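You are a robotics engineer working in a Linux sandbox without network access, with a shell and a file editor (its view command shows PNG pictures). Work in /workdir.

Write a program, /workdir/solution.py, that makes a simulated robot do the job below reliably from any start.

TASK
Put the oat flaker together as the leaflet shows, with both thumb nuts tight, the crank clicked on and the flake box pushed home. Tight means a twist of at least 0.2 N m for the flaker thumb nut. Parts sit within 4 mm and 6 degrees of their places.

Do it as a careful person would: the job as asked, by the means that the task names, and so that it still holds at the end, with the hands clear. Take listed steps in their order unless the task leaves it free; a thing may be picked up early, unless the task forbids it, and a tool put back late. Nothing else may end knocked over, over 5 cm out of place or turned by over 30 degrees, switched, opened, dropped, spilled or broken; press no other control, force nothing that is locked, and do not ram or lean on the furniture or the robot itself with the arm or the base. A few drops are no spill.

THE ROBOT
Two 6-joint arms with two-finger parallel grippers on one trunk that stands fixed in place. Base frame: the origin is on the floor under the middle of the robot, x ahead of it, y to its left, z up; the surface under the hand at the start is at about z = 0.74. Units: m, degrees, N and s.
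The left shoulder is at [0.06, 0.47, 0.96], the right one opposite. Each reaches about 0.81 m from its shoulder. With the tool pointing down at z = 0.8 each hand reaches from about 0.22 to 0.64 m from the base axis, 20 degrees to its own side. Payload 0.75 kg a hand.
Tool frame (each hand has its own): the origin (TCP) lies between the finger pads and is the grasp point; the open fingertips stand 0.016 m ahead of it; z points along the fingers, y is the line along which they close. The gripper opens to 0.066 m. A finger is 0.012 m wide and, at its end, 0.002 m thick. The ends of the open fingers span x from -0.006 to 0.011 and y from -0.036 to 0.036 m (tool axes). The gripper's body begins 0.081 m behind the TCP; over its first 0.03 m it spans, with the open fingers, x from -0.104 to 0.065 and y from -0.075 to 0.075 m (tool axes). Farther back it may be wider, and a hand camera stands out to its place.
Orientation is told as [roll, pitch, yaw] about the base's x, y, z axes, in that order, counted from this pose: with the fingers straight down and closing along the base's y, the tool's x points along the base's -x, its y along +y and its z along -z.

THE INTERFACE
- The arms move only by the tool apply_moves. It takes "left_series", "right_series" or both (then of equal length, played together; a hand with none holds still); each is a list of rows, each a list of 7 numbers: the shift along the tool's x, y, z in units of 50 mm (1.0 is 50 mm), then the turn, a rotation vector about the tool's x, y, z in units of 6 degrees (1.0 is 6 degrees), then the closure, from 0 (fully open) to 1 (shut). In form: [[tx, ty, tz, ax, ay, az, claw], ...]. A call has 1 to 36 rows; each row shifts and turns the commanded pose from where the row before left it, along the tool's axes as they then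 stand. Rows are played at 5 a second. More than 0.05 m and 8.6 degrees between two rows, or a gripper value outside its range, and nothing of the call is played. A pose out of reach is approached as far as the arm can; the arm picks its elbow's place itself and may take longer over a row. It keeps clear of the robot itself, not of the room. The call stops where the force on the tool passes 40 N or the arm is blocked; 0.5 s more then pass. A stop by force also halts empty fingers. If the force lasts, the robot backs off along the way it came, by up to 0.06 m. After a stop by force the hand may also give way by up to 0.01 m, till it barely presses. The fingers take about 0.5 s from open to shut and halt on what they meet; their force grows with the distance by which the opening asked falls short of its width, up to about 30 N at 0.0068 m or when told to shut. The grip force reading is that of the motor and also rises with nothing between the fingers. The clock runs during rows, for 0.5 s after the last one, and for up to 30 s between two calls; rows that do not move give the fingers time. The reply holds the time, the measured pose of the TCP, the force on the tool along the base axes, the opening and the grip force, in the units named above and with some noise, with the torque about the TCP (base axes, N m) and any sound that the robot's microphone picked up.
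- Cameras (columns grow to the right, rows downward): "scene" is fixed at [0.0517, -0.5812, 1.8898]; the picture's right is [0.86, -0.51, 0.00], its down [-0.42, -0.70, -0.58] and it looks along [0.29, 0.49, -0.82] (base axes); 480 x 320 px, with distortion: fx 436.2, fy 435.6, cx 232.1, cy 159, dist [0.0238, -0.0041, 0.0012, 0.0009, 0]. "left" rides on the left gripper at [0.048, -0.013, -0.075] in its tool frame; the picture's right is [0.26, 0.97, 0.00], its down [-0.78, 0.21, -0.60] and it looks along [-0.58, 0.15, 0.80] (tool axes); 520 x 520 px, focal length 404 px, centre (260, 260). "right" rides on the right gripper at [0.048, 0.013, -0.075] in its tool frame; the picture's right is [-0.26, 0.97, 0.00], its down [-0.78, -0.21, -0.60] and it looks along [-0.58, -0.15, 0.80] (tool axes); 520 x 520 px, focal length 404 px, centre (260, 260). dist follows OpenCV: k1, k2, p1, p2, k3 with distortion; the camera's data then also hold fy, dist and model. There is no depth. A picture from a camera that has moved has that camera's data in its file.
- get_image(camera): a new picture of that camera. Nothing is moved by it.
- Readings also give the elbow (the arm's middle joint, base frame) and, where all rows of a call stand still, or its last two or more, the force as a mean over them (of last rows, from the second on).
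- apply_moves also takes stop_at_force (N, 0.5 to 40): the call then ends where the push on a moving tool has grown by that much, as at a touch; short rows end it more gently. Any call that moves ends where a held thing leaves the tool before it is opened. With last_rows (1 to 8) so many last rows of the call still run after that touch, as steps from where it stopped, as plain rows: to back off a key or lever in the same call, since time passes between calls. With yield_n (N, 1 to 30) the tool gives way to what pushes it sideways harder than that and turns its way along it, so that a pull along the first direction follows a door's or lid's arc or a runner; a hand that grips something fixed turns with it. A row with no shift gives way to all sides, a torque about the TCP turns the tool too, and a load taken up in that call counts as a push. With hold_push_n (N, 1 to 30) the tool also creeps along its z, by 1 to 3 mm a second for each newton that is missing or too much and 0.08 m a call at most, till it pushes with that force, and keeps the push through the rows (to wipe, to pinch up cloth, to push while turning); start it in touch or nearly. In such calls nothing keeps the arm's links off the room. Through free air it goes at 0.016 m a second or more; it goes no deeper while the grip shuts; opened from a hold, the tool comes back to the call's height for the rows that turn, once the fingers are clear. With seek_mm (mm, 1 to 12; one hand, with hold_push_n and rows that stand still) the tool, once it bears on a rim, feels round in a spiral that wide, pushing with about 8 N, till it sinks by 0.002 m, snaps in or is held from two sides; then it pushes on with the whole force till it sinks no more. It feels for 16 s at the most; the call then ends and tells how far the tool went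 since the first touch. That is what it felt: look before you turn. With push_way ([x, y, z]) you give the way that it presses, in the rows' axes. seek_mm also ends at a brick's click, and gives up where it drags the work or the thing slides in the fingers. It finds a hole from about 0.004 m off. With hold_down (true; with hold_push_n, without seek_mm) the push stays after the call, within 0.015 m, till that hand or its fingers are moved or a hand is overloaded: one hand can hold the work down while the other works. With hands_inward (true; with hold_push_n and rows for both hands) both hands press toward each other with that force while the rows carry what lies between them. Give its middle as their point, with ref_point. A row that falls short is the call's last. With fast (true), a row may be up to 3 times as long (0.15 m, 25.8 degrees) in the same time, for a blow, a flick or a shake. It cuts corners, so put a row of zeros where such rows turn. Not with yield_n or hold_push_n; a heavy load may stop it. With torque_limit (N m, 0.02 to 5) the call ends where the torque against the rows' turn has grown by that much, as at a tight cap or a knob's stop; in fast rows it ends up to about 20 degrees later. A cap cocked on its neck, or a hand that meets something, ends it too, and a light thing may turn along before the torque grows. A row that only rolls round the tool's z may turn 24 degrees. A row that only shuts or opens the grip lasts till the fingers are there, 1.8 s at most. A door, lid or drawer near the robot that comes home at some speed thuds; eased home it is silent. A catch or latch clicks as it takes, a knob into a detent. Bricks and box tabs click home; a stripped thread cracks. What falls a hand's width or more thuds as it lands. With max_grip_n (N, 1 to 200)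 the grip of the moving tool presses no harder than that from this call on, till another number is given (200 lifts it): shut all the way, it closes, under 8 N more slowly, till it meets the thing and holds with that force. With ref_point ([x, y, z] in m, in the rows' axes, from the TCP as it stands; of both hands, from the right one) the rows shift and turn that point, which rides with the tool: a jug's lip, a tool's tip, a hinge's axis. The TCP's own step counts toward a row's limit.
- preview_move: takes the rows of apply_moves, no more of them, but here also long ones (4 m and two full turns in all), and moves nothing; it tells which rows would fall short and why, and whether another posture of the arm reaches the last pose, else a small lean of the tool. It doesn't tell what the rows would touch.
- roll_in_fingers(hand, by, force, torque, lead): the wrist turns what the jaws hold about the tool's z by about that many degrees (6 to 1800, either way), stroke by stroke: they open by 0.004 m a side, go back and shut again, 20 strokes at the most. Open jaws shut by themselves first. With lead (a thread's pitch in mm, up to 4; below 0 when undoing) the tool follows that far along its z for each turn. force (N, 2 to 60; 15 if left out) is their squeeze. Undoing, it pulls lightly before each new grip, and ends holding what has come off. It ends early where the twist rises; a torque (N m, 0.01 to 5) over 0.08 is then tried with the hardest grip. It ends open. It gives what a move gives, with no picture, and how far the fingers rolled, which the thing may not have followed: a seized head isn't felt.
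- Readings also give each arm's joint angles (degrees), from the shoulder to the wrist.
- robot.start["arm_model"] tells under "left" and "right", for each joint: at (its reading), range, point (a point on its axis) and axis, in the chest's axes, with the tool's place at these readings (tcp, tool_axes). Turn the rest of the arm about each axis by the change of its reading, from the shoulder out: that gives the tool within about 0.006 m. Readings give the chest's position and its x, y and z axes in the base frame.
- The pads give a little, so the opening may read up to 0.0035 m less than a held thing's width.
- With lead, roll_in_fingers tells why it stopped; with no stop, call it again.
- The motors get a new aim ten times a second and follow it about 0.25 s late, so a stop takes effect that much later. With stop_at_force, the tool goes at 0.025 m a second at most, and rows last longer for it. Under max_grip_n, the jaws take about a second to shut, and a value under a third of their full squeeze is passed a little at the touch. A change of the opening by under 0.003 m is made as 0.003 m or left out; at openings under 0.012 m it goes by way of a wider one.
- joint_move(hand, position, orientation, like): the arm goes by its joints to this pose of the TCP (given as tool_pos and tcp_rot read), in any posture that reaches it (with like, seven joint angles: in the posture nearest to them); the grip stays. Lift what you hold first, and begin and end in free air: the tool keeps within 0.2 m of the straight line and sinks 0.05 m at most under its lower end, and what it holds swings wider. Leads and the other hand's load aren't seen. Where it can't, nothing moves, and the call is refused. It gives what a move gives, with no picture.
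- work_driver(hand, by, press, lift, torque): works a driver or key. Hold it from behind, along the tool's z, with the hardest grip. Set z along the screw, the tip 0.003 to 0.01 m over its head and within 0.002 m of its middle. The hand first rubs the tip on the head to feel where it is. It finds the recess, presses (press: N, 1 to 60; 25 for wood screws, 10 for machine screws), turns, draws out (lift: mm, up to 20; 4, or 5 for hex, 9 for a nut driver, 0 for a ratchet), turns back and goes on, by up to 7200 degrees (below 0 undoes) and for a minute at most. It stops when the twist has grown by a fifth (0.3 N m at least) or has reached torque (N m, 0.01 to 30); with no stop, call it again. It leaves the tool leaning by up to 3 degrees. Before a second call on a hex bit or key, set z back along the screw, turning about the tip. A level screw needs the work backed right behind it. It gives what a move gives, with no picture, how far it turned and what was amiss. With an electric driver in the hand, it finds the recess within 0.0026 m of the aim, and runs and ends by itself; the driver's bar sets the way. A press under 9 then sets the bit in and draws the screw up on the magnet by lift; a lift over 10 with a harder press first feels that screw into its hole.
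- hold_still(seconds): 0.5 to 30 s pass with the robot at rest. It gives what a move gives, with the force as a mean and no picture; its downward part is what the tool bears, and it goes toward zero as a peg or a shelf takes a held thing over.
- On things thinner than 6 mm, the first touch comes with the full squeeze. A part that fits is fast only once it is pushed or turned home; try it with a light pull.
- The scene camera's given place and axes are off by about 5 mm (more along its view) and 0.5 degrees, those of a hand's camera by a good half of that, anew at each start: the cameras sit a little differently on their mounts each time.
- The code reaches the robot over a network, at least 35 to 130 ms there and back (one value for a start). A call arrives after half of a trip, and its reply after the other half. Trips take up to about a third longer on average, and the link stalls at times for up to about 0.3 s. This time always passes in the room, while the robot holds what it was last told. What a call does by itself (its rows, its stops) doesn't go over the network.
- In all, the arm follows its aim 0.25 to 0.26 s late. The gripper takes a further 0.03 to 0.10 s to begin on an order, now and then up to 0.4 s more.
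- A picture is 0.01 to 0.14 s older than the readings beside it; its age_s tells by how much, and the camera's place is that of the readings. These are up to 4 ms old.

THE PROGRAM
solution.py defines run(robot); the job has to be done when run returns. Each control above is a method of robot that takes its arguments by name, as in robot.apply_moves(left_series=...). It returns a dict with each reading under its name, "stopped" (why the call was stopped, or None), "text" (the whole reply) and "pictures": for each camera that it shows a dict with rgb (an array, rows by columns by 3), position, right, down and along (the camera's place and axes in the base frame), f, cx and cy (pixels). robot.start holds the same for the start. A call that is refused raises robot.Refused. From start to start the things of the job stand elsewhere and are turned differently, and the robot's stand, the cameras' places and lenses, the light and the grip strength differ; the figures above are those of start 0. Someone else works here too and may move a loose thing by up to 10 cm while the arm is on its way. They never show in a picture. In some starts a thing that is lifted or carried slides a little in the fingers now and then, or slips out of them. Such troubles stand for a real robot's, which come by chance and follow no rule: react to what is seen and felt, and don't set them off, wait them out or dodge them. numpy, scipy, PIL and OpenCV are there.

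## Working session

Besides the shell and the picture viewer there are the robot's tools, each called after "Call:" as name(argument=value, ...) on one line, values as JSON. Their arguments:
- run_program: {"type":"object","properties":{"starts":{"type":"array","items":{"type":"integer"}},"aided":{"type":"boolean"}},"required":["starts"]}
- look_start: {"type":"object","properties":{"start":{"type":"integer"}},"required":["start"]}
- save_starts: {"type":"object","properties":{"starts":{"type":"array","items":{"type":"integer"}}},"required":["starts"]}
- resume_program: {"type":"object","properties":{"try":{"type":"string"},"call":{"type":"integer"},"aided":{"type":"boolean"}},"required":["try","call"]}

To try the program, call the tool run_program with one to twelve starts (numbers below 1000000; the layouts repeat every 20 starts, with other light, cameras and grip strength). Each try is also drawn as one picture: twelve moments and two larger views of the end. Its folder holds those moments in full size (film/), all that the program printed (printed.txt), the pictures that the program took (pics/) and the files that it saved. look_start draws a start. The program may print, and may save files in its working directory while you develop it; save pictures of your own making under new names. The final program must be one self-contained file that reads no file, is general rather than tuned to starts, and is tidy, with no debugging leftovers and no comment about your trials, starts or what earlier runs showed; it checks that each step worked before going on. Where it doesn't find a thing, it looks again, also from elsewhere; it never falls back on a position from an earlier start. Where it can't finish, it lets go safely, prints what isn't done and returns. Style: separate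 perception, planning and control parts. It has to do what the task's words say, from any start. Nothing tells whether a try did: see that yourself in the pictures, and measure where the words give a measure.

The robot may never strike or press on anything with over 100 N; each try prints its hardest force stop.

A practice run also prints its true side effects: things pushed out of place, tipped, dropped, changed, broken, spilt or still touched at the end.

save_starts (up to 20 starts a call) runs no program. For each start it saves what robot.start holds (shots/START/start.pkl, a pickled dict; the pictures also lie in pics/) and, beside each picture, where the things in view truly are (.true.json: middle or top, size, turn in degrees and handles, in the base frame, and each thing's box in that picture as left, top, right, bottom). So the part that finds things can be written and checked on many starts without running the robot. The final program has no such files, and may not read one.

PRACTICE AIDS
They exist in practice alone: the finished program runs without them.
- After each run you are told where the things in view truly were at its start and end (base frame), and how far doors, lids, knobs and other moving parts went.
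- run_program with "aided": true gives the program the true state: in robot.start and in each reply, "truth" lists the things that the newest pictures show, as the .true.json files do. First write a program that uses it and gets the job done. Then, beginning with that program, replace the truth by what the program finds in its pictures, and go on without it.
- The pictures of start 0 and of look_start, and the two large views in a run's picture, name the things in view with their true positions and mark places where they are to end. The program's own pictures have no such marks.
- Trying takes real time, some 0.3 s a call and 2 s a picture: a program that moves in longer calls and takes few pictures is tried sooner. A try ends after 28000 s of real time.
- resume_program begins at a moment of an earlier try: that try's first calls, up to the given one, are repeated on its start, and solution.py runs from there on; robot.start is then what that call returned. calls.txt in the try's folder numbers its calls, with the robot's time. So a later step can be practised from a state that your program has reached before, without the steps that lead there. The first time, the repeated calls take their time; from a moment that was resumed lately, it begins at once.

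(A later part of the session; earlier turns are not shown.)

View /workdir/tmp/a.png

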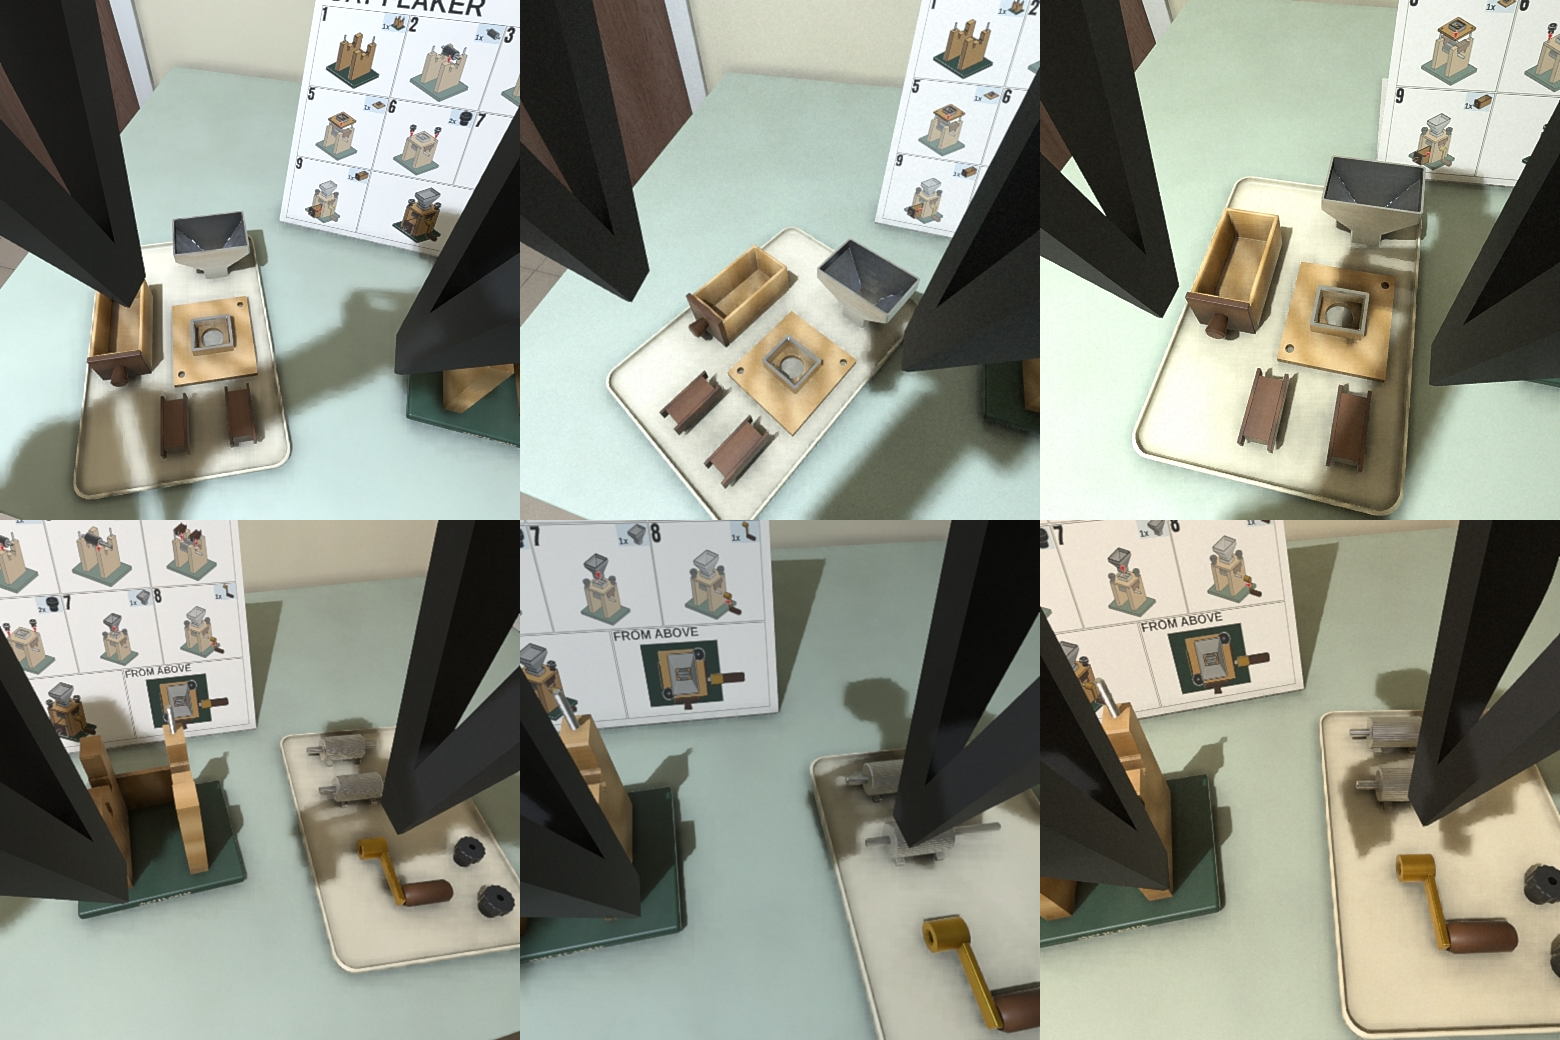

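```bash
mkdir -p /workdir/src /workdir/dev && cd /workdir
cat > dev/base0.py <<'EOF'
import pickle, time
import numpy as np
import cv2
from scipy.spatial.transform import Rotation as Rot

R0 = np.diag([-1.0, 1.0, -1.0])
def rv(v): return Rot.from_rotvec(np.asarray(v, float)).as_matrix()
def lg(R): return Rot.from_matrix(R).as_rotvec()
def rx(d): return rv([np.radians(d), 0, 0])
def ry(d): return rv([0, np.radians(d), 0])
def rz(d): return rv([0, 0, np.radians(d)])
def pose(R=np.eye(3), p=(0, 0, 0)):
    T = np.eye(4); T[:3, :3] = R; T[:3, 3] = p; return T
def inv(T): return pose(T[:3, :3].T, -T[:3, :3].T @ T[:3, 3])
def unit(v): v = np.asarray(v, float); return v / np.linalg.norm(v)
def tool_pose(r, s): return pose(Rot.from_euler('xyz', r[s + '_tcp_rot'], degrees=True).as_matrix() @ R0, r[s + '_tool_pos'])
def cam_pose(p): return pose(np.array([p['right'], p['down'], p['along']]).T, p['position'])

class Kin:
    def __init__(self, start, side):
        m = start['arm_model'][side]; k = [0, 1, 3, 4, 5, 6]
        c = np.array(start['chest position'])
        self.at = np.radians(m['at'])[k]; self.range = np.radians(m['range'])[k]
        self.point = np.array(m['point'])[k] + c; self.axis = np.array([unit(m['axis'][i]) for i in k])
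        self.T0 = tool_pose(start, side)
    def fk(self, q, jac=False):
        T = np.eye(4); A = []; P = []
        for i in range(6):
            A.append(T[:3, :3] @ self.axis[i]); P.append(T[:3, :3] @ self.point[i] + T[:3, 3])
            R = cv2.Rodrigues(self.axis[i] * (q[i] - self.at[i]))[0]
            T = T @ pose(R, self.point[i] - R @ self.point[i])
        T = T @ self.T0
        if not jac: return T
        A = np.array(A); P = np.array(P)
        return T, np.vstack([np.cross(A, T[:3, 3] - P).T, A.T])
    def ik(self, G, q=None):
        q = self.at.copy() if q is None else q.copy()
        for _ in range(80):
            T, J = self.fk(q, True)
            e = np.r_[G[:3, 3] - T[:3, 3], 0.2 * lg(G[:3, :3] @ T[:3, :3].T)]
            if np.linalg.norm(e) < 1e-5: break
            J[3:] *= 0.2
            d = J.T @ np.linalg.solve(J @ J.T + 1e-5 * np.eye(6), e)
            q = np.clip(q + d * min(1, 0.3 / np.abs(d).max()), self.range[:, 0], self.range[:, 1])
        return q, np.linalg.norm(e)

class Bot:
    def __init__(self, robot):
        self.robot = robot; self.r = robot.start
        self.kin = {s: Kin(robot.start, s) for s in ('left', 'right')}
        self.cmd = {s: tool_pose(self.r, s) for s in ('left', 'right')}
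        self.mount = {s: inv(tool_pose(self.r, s)) @ cam_pose(self.r['pictures'][s]) for s in ('left', 'right')}
        for s in self.mount: self.mount[s][:3, :3] = Rot.from_matrix(self.mount[s][:3, :3]).as_matrix()
        self.claw = {'left': 0.0, 'right': 0.0}; self.log = []
    def T(self, s): return tool_pose(self.r, s)
    def rows(self, A, B, claw, step=0.03, turn=7):
        w = lg(A[:3, :3].T @ B[:3, :3]); d = B[:3, 3] - A[:3, 3]
        n = max(1, int(np.ceil(max(np.linalg.norm(d) / step, np.degrees(np.linalg.norm(w)) / turn))))
        return [[float(x) for x in np.r_[(A[:3, :3] @ rv(w * i / n)).T @ d / n / 0.05, np.degrees(w) / n / 6, claw]] for i in range(n)]
    def show(self, s, tag=''):
        r = self.r; T = self.T(s); C = self.cmd[s]
        print(f"{tag} t={r['t']} {s} p={r[s+'_tool_pos']} err={np.round((T[:3,3]-C[:3,3])*1000,1)} rot={np.round(np.degrees(lg(T[:3,:3]@C[:3,:3].T)),1)} F={r[s+'_ft_force']} M={r[s+'_moment']} gap={r[s+'_finger_gap']} g={r[s+'_gripper_force']} q={r[s+'_joint angles']} stop={r['stopped']}")
    def go(self, s, G, claw=None, step=0.03, turn=7, tag='', **kw):
        if claw is not None: self.claw[s] = claw
        rows = self.rows(self.cmd[s], G, self.claw[s], step, turn)
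        for i in range(0, len(rows), 36):
            self.r = self.robot.apply_moves(**{s + '_series': rows[i:i + 36]}, **kw)
            if self.r['stopped']: break
        self.cmd[s] = G.copy(); self.show(s, tag)
        if self.r['stopped']: self.cmd[s] = self.T(s); print(self.r['text'])
        return self.r
    def snap(self, cam, tag=''):
        r = self.robot.get_image(camera=cam)
        self.log.append(dict(tag=tag, cam=cam, pic=r['pictures'][cam], truth=r.get('truth'), r={k: v for k, v in self.r.items() if k not in ('pictures', 'truth')}))
        return r
    def save(self): pickle.dump(self.log, open('log.pkl', 'wb'))
    def view(self, s, target, dist, R, px=(260, 260)):
        """tool pose with rotation R whose camera sees target at pixel px and distance dist"""
        M = self.mount[s]; d = unit([(px[0] - 260) / 404, (px[1] - 260) / 404, 1]) * dist
        return pose(R, np.asarray(target) - R @ (M[:3, :3] @ d + M[:3, 3]))

def aim(yaw, tilt, roll=0): return rz(yaw) @ ry(-tilt) @ R0 @ rz(roll)
EOF
cat > dev/ex1.py <<'EOF'
def run(robot):
    b = Bot(robot)
    s = 'left'
    for i in range(3): r = b.go(s, b.cmd[s], tag='zero')
    print(r['text']); print(r.keys(), r['pictures'].keys())
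    b.go('right', pose(aim(0, 0), [0.33, -0.25, 1.05]))
    t0 = time.time(); r = b.snap('scene'); print(time.time() - t0, r['text'], r.keys())
    # leaflet
    for z, x in ((0.935, 0.775), (0.86, 0.72), (0.79, 0.67)):
        for y in (0.30, 0.2, 0.1, 0.0):
            G = b.view(s, [x, y, z], 0.19, aim(-10, 5), (250, 230))
            print('ik', b.kin[s].ik(G))
            b.go(s, G); b.snap(s, 'leaflet')
    b.go(s, pose(aim(0, 0), [0.4, 0.3, 1.08]))
    b.save()
EOF
cat dev/base0.py dev/ex1.py > solution.py
python3 - <<'EOF'
import sys; sys.path.insert(0,'/workdir/dev')
from base0 import *
class R: start=pickle.load(open('/workdir/shots/15/start.pkl','rb'))
b=Bot(R); s='left'
print(b.mount)
for z, x in ((0.935, 0.775), (0.86, 0.72), (0.79, 0.67)):
    for y in (0.30, 0.2, 0.1, 0.0):
      for tilt in (5,15,25,35):
        G = b.view(s, [x, y, z], 0.2, aim(-20, tilt), (250, 230)); q,e=b.kin[s].ik(G)
        if e<1e-3: print(z,y,tilt,np.round(G[:3,3],3),np.round(np.degrees(q)),round(e,4)); break
EOF
```

```text
{'left': array([[ 2.56361829e-01, -7.76019643e-01, -5.76256997e-01,
         4.85708229e-02],
       [ 9.66580886e-01,  2.05784694e-01,  1.52885743e-01,
        -1.24879388e-02],
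       [-5.74701391e-05, -5.96193067e-01,  8.02841095e-01,
        -7.55619385e-02],
       [ 0.00000000e+00,  0.00000000e+00,  0.00000000e+00,
         1.00000000e+00]]), 'right': array([[-2.55882317e-01, -7.75454751e-01, -5.77229737e-01,
         4.77287670e-02],
       [ 9.66707710e-01, -2.05669925e-01, -1.52236938e-01,
         1.20046616e-02],
       [-6.65939913e-04, -5.96967177e-01,  8.02265384e-01,
        -7.39019140e-02],
       [ 0.00000000e+00,  0.00000000e+00,  0.00000000e+00,
         1.00000000e+00]])}
0.935 0.3 25 [0.687 0.321 0.996] [12. 50. 26.  3. 79. -8.] 0.0
0.935 0.2 35 [0.678 0.224 0.979] [22. 44. 45. -1. 56.  2.] 0.0
0.86 0.3 15 [0.643 0.317 0.936] [14. 44. 47.  2. 74. -6.] 0.0
0.86 0.2 25 [0.632 0.221 0.921] [24. 41. 57. -2. 57.  5.] 0.0
0.86 0.1 25 [0.632 0.121 0.921] [33. 61. 21. -6. 75. 13.] 0.0
0.79 0.3 5 [0.606 0.312 0.878] [16. 45. 54.  0. 75. -4.] 0.0
0.79 0.2 5 [0.606 0.212 0.878] [25. 58. 29. -0. 87.  5.] 0.0
0.79 0.1 15 [0.593 0.117 0.866] [35. 60. 31. -4. 75. 15.] 0.0
0.79 0.0 35 [0.573 0.024 0.834] [ 45.  57.  48. -20.  45.  36.] 0.0
```

```bash
cd /workdir && cat > dev/ex1.py <<'EOF'
def run(robot):
    b = Bot(robot)
    s = 'left'
    for i in range(3): r = b.go(s, b.cmd[s], tag='zero')
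    print(r['text']); print(r.keys(), r['pictures'].keys())
    b.go('right', pose(aim(0, 0), [0.33, -0.25, 1.05]))
    t0 = time.time(); r = b.snap('scene'); print(time.time() - t0, r['text'], r.keys())
    for z, x, ys in ((0.935, 0.775, (0.29, 0.2)), (0.86, 0.72, (0.1, 0.2, 0.29)), (0.79, 0.67, (0.29, 0.18))):
        for y in ys:
            for tilt in (5, 15, 25, 35):
                G = b.view(s, [x, y, z], 0.2, aim(-20, tilt), (250, 230)); q, e = b.kin[s].ik(G)
                if e < 1e-3:
                    b.go(s, G); b.snap(s, 'leaflet'); break
    b.go(s, pose(aim(-20, 20), [0.6, 0.25, 1.0]))
    for y in (0.1, 0.0):
        G = b.view(s, [0.775, y, 0.935], 0.22, aim(-30, 55), (250, 200)); print(b.kin[s].ik(G))
        b.go(s, G); b.snap(s, 'leaflet')
    b.go(s, pose(aim(-20, 30), [0.55, 0.2, 1.05]))
    b.go(s, pose(aim(0, 0), [0.4, 0.3, 1.08]))
    b.save()
EOF
cat dev/base0.py dev/ex1.py > solution.py
```

```text
(no output)
```

Call:
run_program(starts=[15], aided=true)

```text
start 15: the program ran to its end; ended at 25 s after 26 calls; force stops 0; side effects: none; picture: runs/003_start15/film.png
truly, at the start (base frame, m): short-axle roller middle [0.551, -0.14, 0.759], turned -147.0 degrees; long-axle roller middle [0.484, -0.144, 0.759], turned 147.0 degrees; bearing block middle [0.339, 0.341, 0.758], turned -90.0 degrees; bearing block middle [0.338, 0.406, 0.758], turned -90.0 degrees; flaker cover middle [0.433, 0.363, 0.755], turned -90.0 degrees; hopper middle [0.538, 0.352, 0.78], turned 0.0 degrees; flake box middle [0.446, 0.461, 0.77], turned -90.0 degrees; flaker thumb nut middle [0.373, -0.2, 0.757], turned -100.0 degrees; flaker thumb nut middle [0.319, -0.191, 0.757], turned -100.0 degrees; crank middle [0.378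, -0.127, 0.755], turned 170.0 degrees; oat flaker frame middle [0.475, 0.13, 0.817], turned -90.0 degrees; flaker parts tray middle [0.438, 0.401, 0.745], turned -90.0 degrees; flaker fittings tray middle [0.437, -0.151, 0.745], turned -100.0 degrees; flaker leaflet middle [0.731, 0.148, 0.873], turned -86.0 degrees
truly, at the end (base frame, m): short-axle roller middle [0.551, -0.14, 0.759], turned -147.0 degrees; long-axle roller middle [0.484, -0.144, 0.759], turned 147.0 degrees; bearing block middle [0.339, 0.341, 0.758], turned -90.0 degrees; bearing block middle [0.338, 0.406, 0.758], turned -90.0 degrees; hopper middle [0.538, 0.352, 0.78], turned 0.0 degrees; flaker thumb nut middle [0.373, -0.2, 0.757], turned -100.0 degrees; flaker thumb nut middle [0.319, -0.191, 0.757], turned -100.0 degrees; crank middle [0.378, -0.127, 0.755], turned 170.0 degrees; flaker fittings tray middle [0.437, -0.151, 0.745], turned -100.0 degrees; oat flaker frame middle [0.475, 0.13, 0.817], turned -90.0 degrees; flaker parts tray middle [0.438, 0.401, 0.745], turned -90.0 degrees; brown gift box lid flap middle [0.415, -0.489, 0.741], turned to 0.0 degrees (shut 90.0, open 0.0); flaker leaflet middle [0.731, 0.148, 0.873], turned -86.0 degrees
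truly, parts that move: brown gift box lid flap turns from 90 (shut) to 0 (open) degrees: 0 at the start, 0 to 0 on the way, 0 at the end
.1  0.3  0.2] F=[-4.2, 1.5, 0.1] M=[0.05, -0.02, 0.04] gap=0.0659 g=0.1 q=[13.4, 53.6, 0.0, 19.7, 2.8, 82.2, -6.1] stop=None
 t=9.2 left p=[0.679, 0.2215, 0.9597] err=[  1.   -3.  -19.6] rot=[ 0.6  1.8 -0.3] F=[8.0, -2.2, 1.1] M=[-0.01, 0.05, 0.0] gap=0.0659 g=0.0 q=[22.2, 46.3, 0.0, 43.2, -1.3, 57.5, 2.3] stop=None
 t=10.9 left p=[0.6308, 0.119, 0.9213] err=[-0.9 -2.3  0.4] rot=[ 0.1 -0.  -0.3] F=[-4.0, 2.0, -0.4] M=[-0.03, -0.03, -0.01] gap=0.0659 g=0.1 q=[33.2, 61.6, 0.0, 18.4, -5.7, 75.7, 13.1] stop=None
 t=12.3 left p=[0.6346, 0.2225, 0.904] err=[  2.9   1.2 -16.9] rot=[0.8 1.6 0.5] F=[7.8, -2.4, 0.5] M=[0.01, 0.03, -0.02] gap=0.0659 g=0.0 q=[23.9, 43.8, 0.0, 55.3, -2.3, 57.9, 5.2] stop=None
 t=13.8 left p=[0.644, 0.3084, 0.9341] err=[ 1.1  1.2 -1.5] rot=[0.1 0.4 0.3] F=[-6.3, 1.0, -1.0] M=[0.04, -0.06, -0.01] gap=0.0659 g=0.1 q=[15.1, 45.5, 0.0, 44.5, 1.2, 75.5, -4.8] stop=None
 t=15.2 left p=[0.6075, 0.3025, 0.8781] err=[1.1 0.2 0. ] rot=[-0.1 -0.1 -0. ] F=[1.1, -0.6, 1.7] M=[0.01, 0.05, 0.01] gap=0.0659 g=0.1 q=[16.9, 46.5, 0.0, 52.3, 0.4, 76.2, -3.2] stop=None
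 t=16.6 left p=[0.5935, 0.1949, 0.8591] err=[ 0.6 -2.3 -6.5] rot=[ 0.   0.9 -0.5] F=[2.3, -1.6, 0.2] M=[0.0, 0.06, 0.01] gap=0.0659 g=0.0 q=[27.8, 46.9, 0.0, 56.3, -1.7, 62.8, 7.9] stop=None
 t=18.2 left p=[0.5999, 0.2498, 0.981] err=[ -0.1  -0.2 -19. ] rot=[0.9 2.1 0. ] F=[1.3, -0.5, -0.5] M=[0.01, -0.06, 0.0] gap=0.0659 g=0.0 q=[22.5, 35.4, 0.0, 54.3, -0.9, 72.6, 2.6] stop=None
(array([ 0.46857163,  0.64332123,  1.23324045,  0.1495007 ,  0.31041067,
       -0.17466891]), np.float64(1.541870602581518e-08))
 t=20.0 left p=[0.6608, 0.1568, 0.9625] err=[0.6 0.8 3.1] rot=[0.1 0.1 0.2] F=[-0.2, -0.8, 1.4] M=[0.04, 0.01, -0.02] gap=0.0659 g=0.0 q=[26.8, 36.8, 0.0, 70.1, 7.6, 18.6, -9.0] stop=None
(array([ 0.62691216,  0.87082335,  0.81254671, -0.17329329,  0.50849408,
        0.2106678 ]), np.float64(1.9472238092767987e-07))
 t=21.4 left p=[0.6571, 0.0554, 0.9572] err=[-3.1 -0.6 -2.2] rot=[0.2 0.5 0. ] F=[-5.0, 3.5, -1.0] M=[-0.02, 0.0, 0.03] gap=0.0659 g=0.1 q=[36.1, 49.7, 0.0, 46.9, -10.0, 29.5, 12.3] stop=None
 t=23.4 left p=[0.5542, 0.1984, 1.0391] err=[  4.2  -1.6 -10.9] rot=[ 0.5  1.  -0.1] F=[4.9, -1.8, 0.9] M=[-0.03, -0.06, 0.02] gap=0.0659 g=0.0 q=[30.6, 22.3, 0.0, 67.8, -5.9, 61.6, 11.9] stop=None
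 t=25.4 left p=[0.4057, 0.296, 1.0742] err=[ 5.7 -4.  -5.8] rot=[ 0.4  0.4 -0.3] F=[2.9, -1.5, 1.7] M=[0.0, -0.04, -0.02] gap=0.0659 g=0.1 q=[26.8, 5.8, 0.0, 80.1, -0.2, 94.7, 26.5] stop=None
```

```bash
cd /workdir; ls -R runs/003_start15 | head -70; head -40 runs/003_start15/printed.txt | cut -c1-400; head -5 runs/003_start15/calls.txt | cut -c1-300
cat > dev/mont.py <<'EOF'
import sys, pickle, cv2, numpy as np
def montage(ims, cols, path, labels=None):
    h=max(i.shape[0] for i in ims); w=max(i.shape[1] for i in ims); out=[]
    for k,im in enumerate(ims):
        o=np.zeros((h,w,3),np.uint8); o[:im.shape[0],:im.shape[1]]=im
        if labels: cv2.putText(o,str(labels[k]),(4,14),0,0.45,(0,0,0),3); cv2.putText(o,str(labels[k]),(4,14),0,0.45,(0,255,255),1)
        out.append(o)
    while len(out)%cols: out.append(out[0]*0)
    cv2.imwrite(path,np.vstack([np.hstack(out[r:r+cols]) for r in range(0,len(out),cols)]))
if __name__=='__main__':
    L=pickle.load(open(sys.argv[1]+'/log.pkl','rb')); idx=[int(a) for a in sys.argv[3:]]
    montage([L[i]['pic']['rgb'][::-1,::-1,::-1].copy() if L[i]['cam']!='scene' else L[i]['pic']['rgb'][:,:,::-1] for i in idx],int(sys.argv[2]),'/workdir/tmp/a.png',[f"{i} {L[i]['tag']}" for i in idx])
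EOF
python3 dev/mont.py runs/003_start15 3 1 2 9 5 4 3 6 7 8
```

```text
runs/003_start15:
calls.txt
film
film.png
log.pkl
pics
printed.txt
solution.py

runs/003_start15/film:
00_0s.png
01_0s.png
02_5s.png
03_5s.png
04_11s.png
05_11s.png
06_17s.png
07_17s.png
08_23s.png
09_23s.png
10_25s.png
11_25s.png

runs/003_start15/pics:
000_left.json
000_left.png
000_right.json
000_right.png
000_scene.json
000_scene.png
005_scene.json
005_scene.png
007_left.json
007_left.png
009_left.json
009_left.png
012_left.json
012_left.png
014_left.json
014_left.png
016_left.json
016_left.png
018_left.json
018_left.png
021_left.json
021_left.png
024_left.json
024_left.png
026_left.json
026_left.png
zero t=0.8 left p=[0.3176, 0.3633, 1.0075] err=[0.2 0.3 0. ] rot=[ 0.1 -0.  -0. ] F=[0.4, 0.3, 1.0] M=[0.01, 0.08, -0.03] gap=0.0659 g=0.0 q=[22.6, -13.7, 0.0, 114.9, -0.1, 79.5, 22.5] stop=None
zero t=1.5 left p=[0.3176, 0.3633, 1.0075] err=[0.2 0.3 0. ] rot=[ 0.1 -0.  -0. ] F=[0.6, 0.3, 0.8] M=[0.01, 0.09, 0.01] gap=0.0659 g=0.1 q=[22.6, -13.7, 0.0, 114.9, -0.1, 79.5, 22.5] stop=None
zero t=2.3 left p=[0.3176, 0.3633, 1.0075] err=[0.2 0.3 0. ] rot=[ 0.1 -0.1 -0. ] F=[0.8, 0.1, 0.5] M=[0.02, 0.07, 0.01] gap=0.0659 g=0.0 q=[22.6, -13.7, 0.0, 114.9, -0.1, 79.5, 22.5] stop=None
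t: 2.3
left_tool_pos: [0.3176, 0.3633, 1.0075]
left_tcp_rot: [0.4, 0.5, -0.1]
left_ft_force: [0.8, 0.1, 0.5]
left_mean force: [0.54, -0.14, 0.21]
left_moment: [0.02, 0.07, 0.01]
left_finger_gap: 0.0659
left_gripper_force: 0.0
left_joint angles: [22.6, -13.7, 0.0, 114.9, -0.1, 79.5, 22.5]
left_elbow: [0.048, 0.4751, 1.2659]
right_tool_pos: [0.353, 0.0009, 0.9833]
right_tcp_rot: [-0.8, 0.5, 0.2]
right_ft_force: [1.6, 2.5, 1.3]
right_mean force: [1.87, 2.78, 1.24]
right_moment: [-0.05, 0.02, -0.01]
right_finger_gap: 0.0659
right_gripper_force: 0.0
right_joint angles: [58.1, 49.8, 0.0, 25.8, 0.1, 105.4, 57.9]
right_elbow: [0.201, -0.243, 1.108]
left joints allow a turn about the tool's z of: [190.0, -150.0]
chest position: [-0.0, -0.0001, 0.96]
chest axes: [[1.0, 0.0, 0.0], [0.0, 1.0, 0.0], [0.0, 0.0, 1.0]]
dict_keys(['stopped', 'text', 't', 'left_tool_pos', 'left_tcp_rot', 'left_ft_force', 'left_mean force', 'left_moment', 'left_finger_gap', 'left_gripper_force', 'left_joint angles', 'left_elbow', 'right_tool_pos', 'right_tcp_rot', 'right_ft_force', 'right_mean force', 'right_moment', 'right_finger_gap', 'right_gripper_force', 'right_joint angles', 'right_elbow', "left joints allow a turn about the 
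 t=4.6 right p=[0.3338, -0.2482, 1.0487] err=[ 3.8  1.8 -1.3] rot=[ 0.4  0.1 -0.1] F=[2.8, 1.8, 0.5] M=[0.04, -0.05, -0.02] gap=0.0659 g=0.0 q=[38.8, -1.4, 0.0, 93.9, 0.4, 87.4, 38.8] stop=None
0.3447763919830322 taken dict_keys(['stopped', 'text', 'taken', 'truth', 'pictures'])
 t=7.9 left p=[0.6871, 0.3102, 0.9946] err=[ 0.4 -1.1 -1.3] rot=[-0.1  0.3  0.2] F=[-4.2, 1.5, 0.1] M=[0.05, -0.02, 0.04] gap=0.0659 g=0.1 q=[13.4, 53.6, 0.0, 19.7, 2.8, 82.2, -6.1] stop=None
 t=9.2 left p=[0.679, 0.2215, 0.9597] err=[  1.   -3.  -19.6] rot=[ 0.6  1.8 -0.3] F=[8.0, -2.2, 1.1] M=[-0.01, 0.05, 0.0] gap=0.0659 g=0.0 q=[22.2, 46.3, 0.0, 43.2, -1.3, 57.5, 2.3] stop=None
 t=10.9 left p=[0.6308, 0.119, 0.9213] err=[-0.9 -2.3  0.4] rot=[ 0.1 -0.  -0.3] F=[-4.0, 2.0, -0.4] M=[-0.03, -0.03, -0.01] gap=0.0659 g=0.1 q=[33.2, 61.6, 0.0, 18.4, -5.7, 75.7, 13.1] stop=None
 t=12.3 left p=[0.6346, 0.2225, 0.904] err=[  2.9   1.2 -16.9] rot=[0.8 1.6 0.5] F=[7.8, -2.4, 0.5] M=[0.01, 0.03, -0.02] gap=0.0659 g=0.0 q=[23.9, 43.8, 0.0, 55.3, -2.3, 57.9, 5.2] stop=None
 t=13.8 left p=[0.644, 0.3084, 0.9341] err=[ 1.1  1.2 -1.5] rot=[0.1 0.4 0.3] F=[-6.3, 1.0, -1.0] M=[0.04, -0.06, -0.01] gap=0.0659 g=0.1 q=[15.1, 45.5, 0.0, 44.5, 1.2, 75.5, -4.8] stop=None
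 t=15.2 left p=[0.6075, 0.3025, 0.8781] err=[1.1 0.2 0. ] rot=[-0.1 -0.1 -0. ] F=[1.1, -0.6, 1.7] M=[0.01, 0.05, 0.01] gap=0.0659 g=0.1 q=[16.9, 46.5, 0.0, 52.3, 0.4, 76.2, -3.2] stop=None
 t=16.6 left p=[0.5935, 0.1949, 0.8591] err=[ 0.6 -2.3 -6.5] rot=[ 0.   0.9 -0.5] F=[2.3, -1.6, 0.2] M=[0.0, 0.06, 0.01] gap=0.0659 g=0.0 q=[27.8, 46.9, 0.0, 56.3, -1.7, 62.8, 7.9] stop=None
 t=18.2 left p=[0.5999, 0.2498, 0.981] err=[ -0.1  -0.2 -19. ] rot=[0.9 2.1 0. ] F=[1.3, -0.5, -0.5] M=[0.01, -0.06, 0.0] gap=0.0659 g=0.0 q=[22.5, 35.4, 0.0, 54.3, -0.9, 72.6, 2.6] stop=None
(array([ 0.46857163,  0.64332123,  1.23324045,  0.1495007 ,  0.31041067,
       -0.17466891]), np.float64(1.541870602581518e-08))
 t=20.0 left p=[0.6608, 0.1568, 0.9625] err=[0.6 0.8 3.1] rot=[0.1 0.1 0.2] F=[-0.2, -0.8, 1.4] M=[0.04, 0.01, -0.02] gap=0.0659 g=0.0 q=[26.8, 36.8, 0.0, 70.1, 7.6, 18.6, -9.0] stop=None
(array([ 0.62691216,  0.87082335,  0.81254671, -0.17329329,  0.50849408,
1 0.8 s apply_moves
2 1.5 s apply_moves
3 2.3 s apply_moves
4 4.6 s apply_moves
5 4.7 s get_image
```

View /workdir/tmp/a.png

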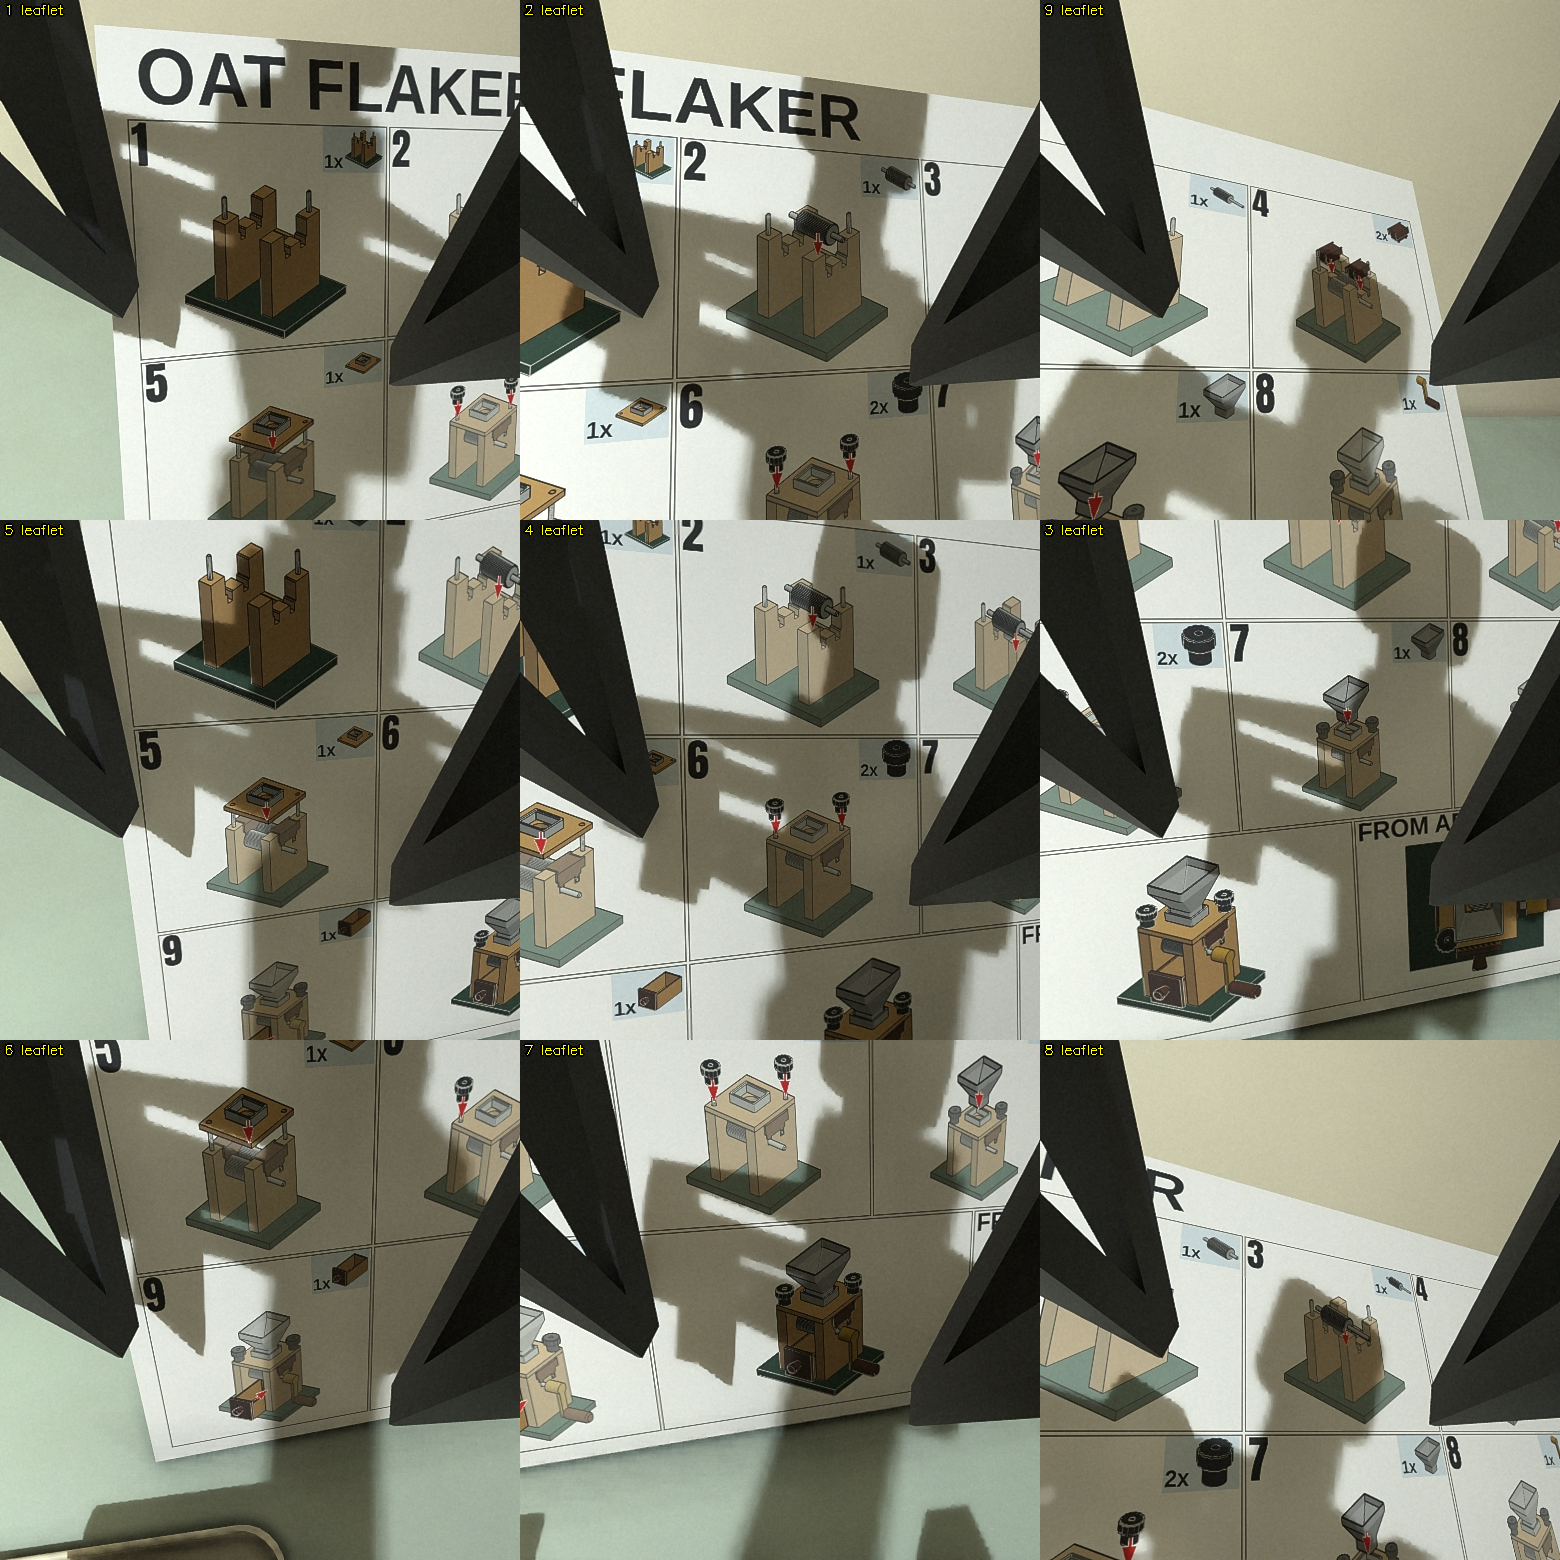

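```bash
cd /workdir
cat > dev/ex2.py <<'EOF'
def truth(robot):
    D = {}
    for t in robot.start['truth']: D.setdefault(t['name'], []).append(t)
    return D
def run(robot):
    b = Bot(robot)
    print(robot.start['truth'])
    def look(s, p, dist, R, tag, px=(260, 200), zmin=0.80):
        G = b.view(s, p, dist, R, px); q, e = b.kin[s].ik(G)
        if e > 1e-3 or G[2, 3] < zmin: print('skip', tag, e, G[:3, 3]); return
        if np.linalg.norm(G[:2, 3] - b.cmd[s][:2, 3]) > 0.02:
            H = G.copy(); H[2, 3] = max(G[2, 3], b.cmd[s][2, 3])
            A = b.cmd[s].copy(); A[2, 3] = H[2, 3]
            b.go(s, A); b.go(s, H)
        b.go(s, G, tag=tag); b.r = robot.hold_still(seconds=0.5); b.snap(s, tag)
    b.go('right', pose(aim(0, 0), [0.33, -0.25, 1.05]))
    s = 'left'
    F = np.array([0.475, 0.13, 0.84])
    for yaw, tilt, d in ((0, 0, .24), (-45, 0, .24), (-90, 0, .24), (-135, 0, .24), (-90, -25, .22), (-90, 25, .3), (-45, 25, .3), (-10, 25, .3), (-10, -25, .2), (40, 0, .22), (80, 0, 0.2)):
        look(s, F, d, aim(yaw, tilt), 'frame', (260, 230), 0.91)
    b.go(s, pose(aim(0, 0), [0.4, 0.3, 1.0]))
    for name, p, d in (('block', [0.339, 0.341, 0.758], .135), ('cover', [0.433, 0.363, 0.755], .18), ('hopper', [0.538, 0.352, 0.78], .19), ('box', [0.446, 0.461, 0.77], .2)):
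        for yaw, tilt in ((0, 0), (-50, 0), (-100, 0), (-100, 25), (-15, -30), (60, 10)):
            look(s, p, d + (0.05 if tilt > 20 else 0), aim(yaw, tilt), name, zmin=0.79 if name == 'block' else 0.825)
        A = b.cmd[s].copy(); A[2, 3] = 0.9; b.go(s, A)
    b.go(s, pose(aim(0, 0), [0.35, 0.4, 1.0]))
    s = 'right'
    for name, p, d in (('short', [0.551, -0.14, 0.759], .15), ('long', [0.484, -0.144, 0.759], .16), ('crank', [0.378, -0.127, 0.755], .15), ('nut', [0.373, -0.2, 0.757], .125)):
        for yaw, tilt in ((0, 0), (50, 0), (95, 0), (95, 25), (15, -30), (-60, 0), (-90, 20)):
            look(s, p, d + (0.05 if tilt > 15 else 0), aim(yaw, tilt), name, zmin=0.79)
        A = b.cmd[s].copy(); A[2, 3] = 0.86; b.go(s, A)
    b.go('right', pose(aim(0, 0), [0.33, -0.25, 1.05]))
    b.save()
EOF
cat dev/base0.py dev/ex2.py > solution.py
python3 - <<'EOF'
import pickle,cv2,sys
sys.path.insert(0,'/workdir/dev')
from mont import montage
L=pickle.load(open('/workdir/runs/003_start15/log.pkl','rb'))
def c(i,x,y,w=200): 
    im=L[i]['pic']['rgb'][::-1,::-1,::-1][y:y+w,x:x+w]
    im=(255*(im/255.)**0.6).astype('uint8')
    return cv2.resize(im,(600,600),interpolation=cv2.INTER_CUBIC)
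im=cv2.imread('/workdir/shots/7/pics/000_right.png')[::-1,::-1][95:215,110:240]
montage([c(3,50,320),c(9,235,225,150),cv2.resize(im,(600,555),interpolation=cv2.INTER_CUBIC)],3,'/workdir/tmp/b.png')
EOF
```

```text
(no output)
```

Call:
run_program(starts=[15], aided=true)

```text
start 15: the program ran to its end; ended at 294 s after 277 calls; force stops 0; side effects: none; picture: runs/004_start15/film.png
truly, at the start (base frame, m): short-axle roller middle [0.551, -0.14, 0.759], turned -147.0 degrees; long-axle roller middle [0.484, -0.144, 0.759], turned 147.0 degrees; bearing block middle [0.339, 0.341, 0.758], turned -90.0 degrees; bearing block middle [0.338, 0.406, 0.758], turned -90.0 degrees; flaker cover middle [0.433, 0.363, 0.755], turned -90.0 degrees; hopper middle [0.538, 0.352, 0.78], turned 0.0 degrees; flake box middle [0.446, 0.461, 0.77], turned -90.0 degrees; flaker thumb nut middle [0.373, -0.2, 0.757], turned -100.0 degrees; flaker thumb nut middle [0.319, -0.191, 0.757], turned -100.0 degrees; crank middle [0.378, -0.127, 0.755], turned 170.0 degrees; oat flaker frame middle [0.475, 0.13, 0.817], turned -90.0 degrees; flaker parts tray middle [0.438, 0.401, 0.745], turned -90.0 degrees; flaker fittings tray middle [0.437, -0.151, 0.745], turned -100.0 degrees; flaker leaflet middle [0.731, 0.148, 0.873], turned -86.0 degrees
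truly, at the end (base frame, m): short-axle roller middle [0.551, -0.14, 0.759], turned -147.0 degrees; long-axle roller middle [0.484, -0.144, 0.759], turned 147.0 degrees; bearing block middle [0.338, 0.406, 0.758], turned -90.0 degrees; flaker cover middle [0.433, 0.363, 0.755], turned -90.0 degrees; hopper middle [0.538, 0.352, 0.78], turned 0.0 degrees; flake box middle [0.446, 0.461, 0.77], turned -90.0 degrees; flaker thumb nut middle [0.373, -0.2, 0.757], turned -100.0 degrees; flaker thumb nut middle [0.319, -0.191, 0.757], turned -100.0 degrees; crank middle [0.378, -0.127, 0.755], turned 170.0 degrees; flaker parts tray middle [0.438, 0.401, 0.745], turned -90.0 degrees; flaker fittings tray middle [0.437, -0.151, 0.745], turned -100.0 degrees; oat flaker frame middle [0.475, 0.13, 0.817], turned -90.0 degrees; brown gift box lid flap middle [0.415, -0.489, 0.741], turned to 0.0 degrees (shut 90.0, open 0.0); brown gift box left lid wing middle [0.315, -0.582, 0.741], turned to 0.0 degrees (shut 90.0, open 0.0)
truly, parts that move: brown gift box lid flap turns from 90 (shut) to 0 (open) degrees: 0 at the start, 0 to 0 on the way, 0 at the end; brown gift box left lid wing turns from 90 (shut) to 0 (open) degrees: 0 at the start, 0 to 0 on the way, 0 at the end; brown gift box lid turns from 90 (shut) to 0 (open) degrees: 0 at the start, 0 to 0 on the way, 0 at the end
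ap=0.0659 g=0.0 q=[41.3, 20.8, 0.0, 118.0, 0.8, 40.5, -54.4] stop=None
 t=272.0 right p=[0.3284, -0.2336, 0.809] err=[-42.4 -24.   -7.2] rot=[0.  0.7 0.2] F=[-1.2, -0.7, -2.3] M=[0.04, -0.04, 0.01] gap=0.0659 g=0.1 q=[41.1, 18.6, 0.0, 117.7, 0.7, 44.2, -54.6] stop=None
 t=273.3 right p=[0.3314, -0.2844, 0.8135] err=[-38.1 -20.7  -2.7] rot=[ 0.2 -0.2  0.3] F=[2.4, 1.4, -1.6] M=[-0.04, -0.08, -0.01] gap=0.0659 g=0.0 q=[19.9, 12.7, 0.0, 132.2, 43.7, 36.5, -111.5] stop=None
nut t=274.1 right p=[0.331, -0.2839, 0.8136] err=[-38.5 -20.2  -2.6] rot=[ 0.4 -0.1  0.1] F=[1.5, 0.6, -1.2] M=[-0.01, -0.07, -0.04] gap=0.0659 g=0.0 q=[19.9, 12.7, 0.0, 132.3, 44.0, 36.6, -111.6] stop=None
 t=275.9 right p=[0.3306, -0.2839, 0.8137] err=[-38.9 -20.2  -2.5] rot=[0.4 0.  0.1] F=[2.1, 0.6, -1.8] M=[-0.03, -0.08, 0.0] gap=0.0659 g=0.0 q=[19.9, 12.6, 0.0, 132.4, 44.1, 36.6, -111.6] stop=None
 t=279.4 right p=[0.3424, -0.2183, 0.8171] err=[-39.5 -23.8   0.9] rot=[ 0.7 -0.3  0.5] F=[-2.9, -2.8, 1.5] M=[0.01, -0.05, 0.04] gap=0.0659 g=0.1 q=[36.1, 36.2, 0.0, 89.8, 10.7, 82.0, 16.4] stop=None
nut t=280.1 right p=[0.3423, -0.2166, 0.7955] err=[-39.6 -22.1   2.4] rot=[ 0.5 -0.4 -0.1] F=[-2.9, -1.8, 1.1] M=[-0.07, 0.07, 0.05] gap=0.0659 g=0.1 q=[36.3, 38.8, 0.0, 89.8, 10.9, 79.3, 16.6] stop=None
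nut t=284.2 right p=[0.3313, -0.2111, 0.7892] err=[-39.6 -20.8  -4.1] rot=[0.3 0.4 0.2] F=[2.0, 2.1, -1.5] M=[-0.06, 0.06, 0.01] gap=0.0659 g=0.1 q=[43.3, 23.5, 0.0, 114.5, 0.9, 42.1, 102.4] stop=None
 t=286.1 right p=[0.3292, -0.2138, 0.8142] err=[-41.7 -23.5  -7.2] rot=[0.2 0.2 0.1] F=[1.4, 1.3, -2.6] M=[0.04, -0.04, -0.03] gap=0.0659 g=0.1 q=[43.4, 19.5, 0.0, 114.6, 0.5, 45.9, 102.9] stop=None
 t=287.8 right p=[0.3417, -0.165, 0.8236] err=[-40.4 -22.8   2.2] rot=[ 0.9 -0.2  0.4] F=[-3.0, -2.2, 0.6] M=[0.07, 0.02, 0.0] gap=0.0659 g=0.1 q=[52.9, 33.4, 0.0, 90.1, -12.2, 72.2, 147.8] stop=None
nut t=288.6 right p=[0.3422, -0.1645, 0.8238] err=[-39.9 -22.3   2.4] rot=[ 0.6 -0.1  0.2] F=[-1.5, -3.4, -0.3] M=[0.08, -0.04, -0.01] gap=0.0659 g=0.1 q=[52.9, 33.6, 0.0, 89.6, -12.2, 72.7, 147.9] stop=None
 t=290.6 right p=[0.3404, -0.1676, 0.8501] err=[-41.7 -25.4  -9.9] rot=[-0.7  0.6  0.2] F=[-0.3, 0.3, -1.3] M=[0.04, -0.05, 0.04] gap=0.0659 g=0.0 q=[52.9, 31.4, 0.0, 88.2, -12.2, 77.7, 147.0] stop=None
 t=294.0 right p=[0.2892, -0.2734, 1.0429] err=[-40.8 -23.4  -7.1] rot=[-0.2  0.2  0. ] F=[0.8, 0.2, -2.1] M=[-0.01, -0.08, 0.01] gap=0.0659 g=0.1 q=[40.6, -10.5, 0.0, 104.9, 0.0, 85.8, 40.6] stop=None
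```

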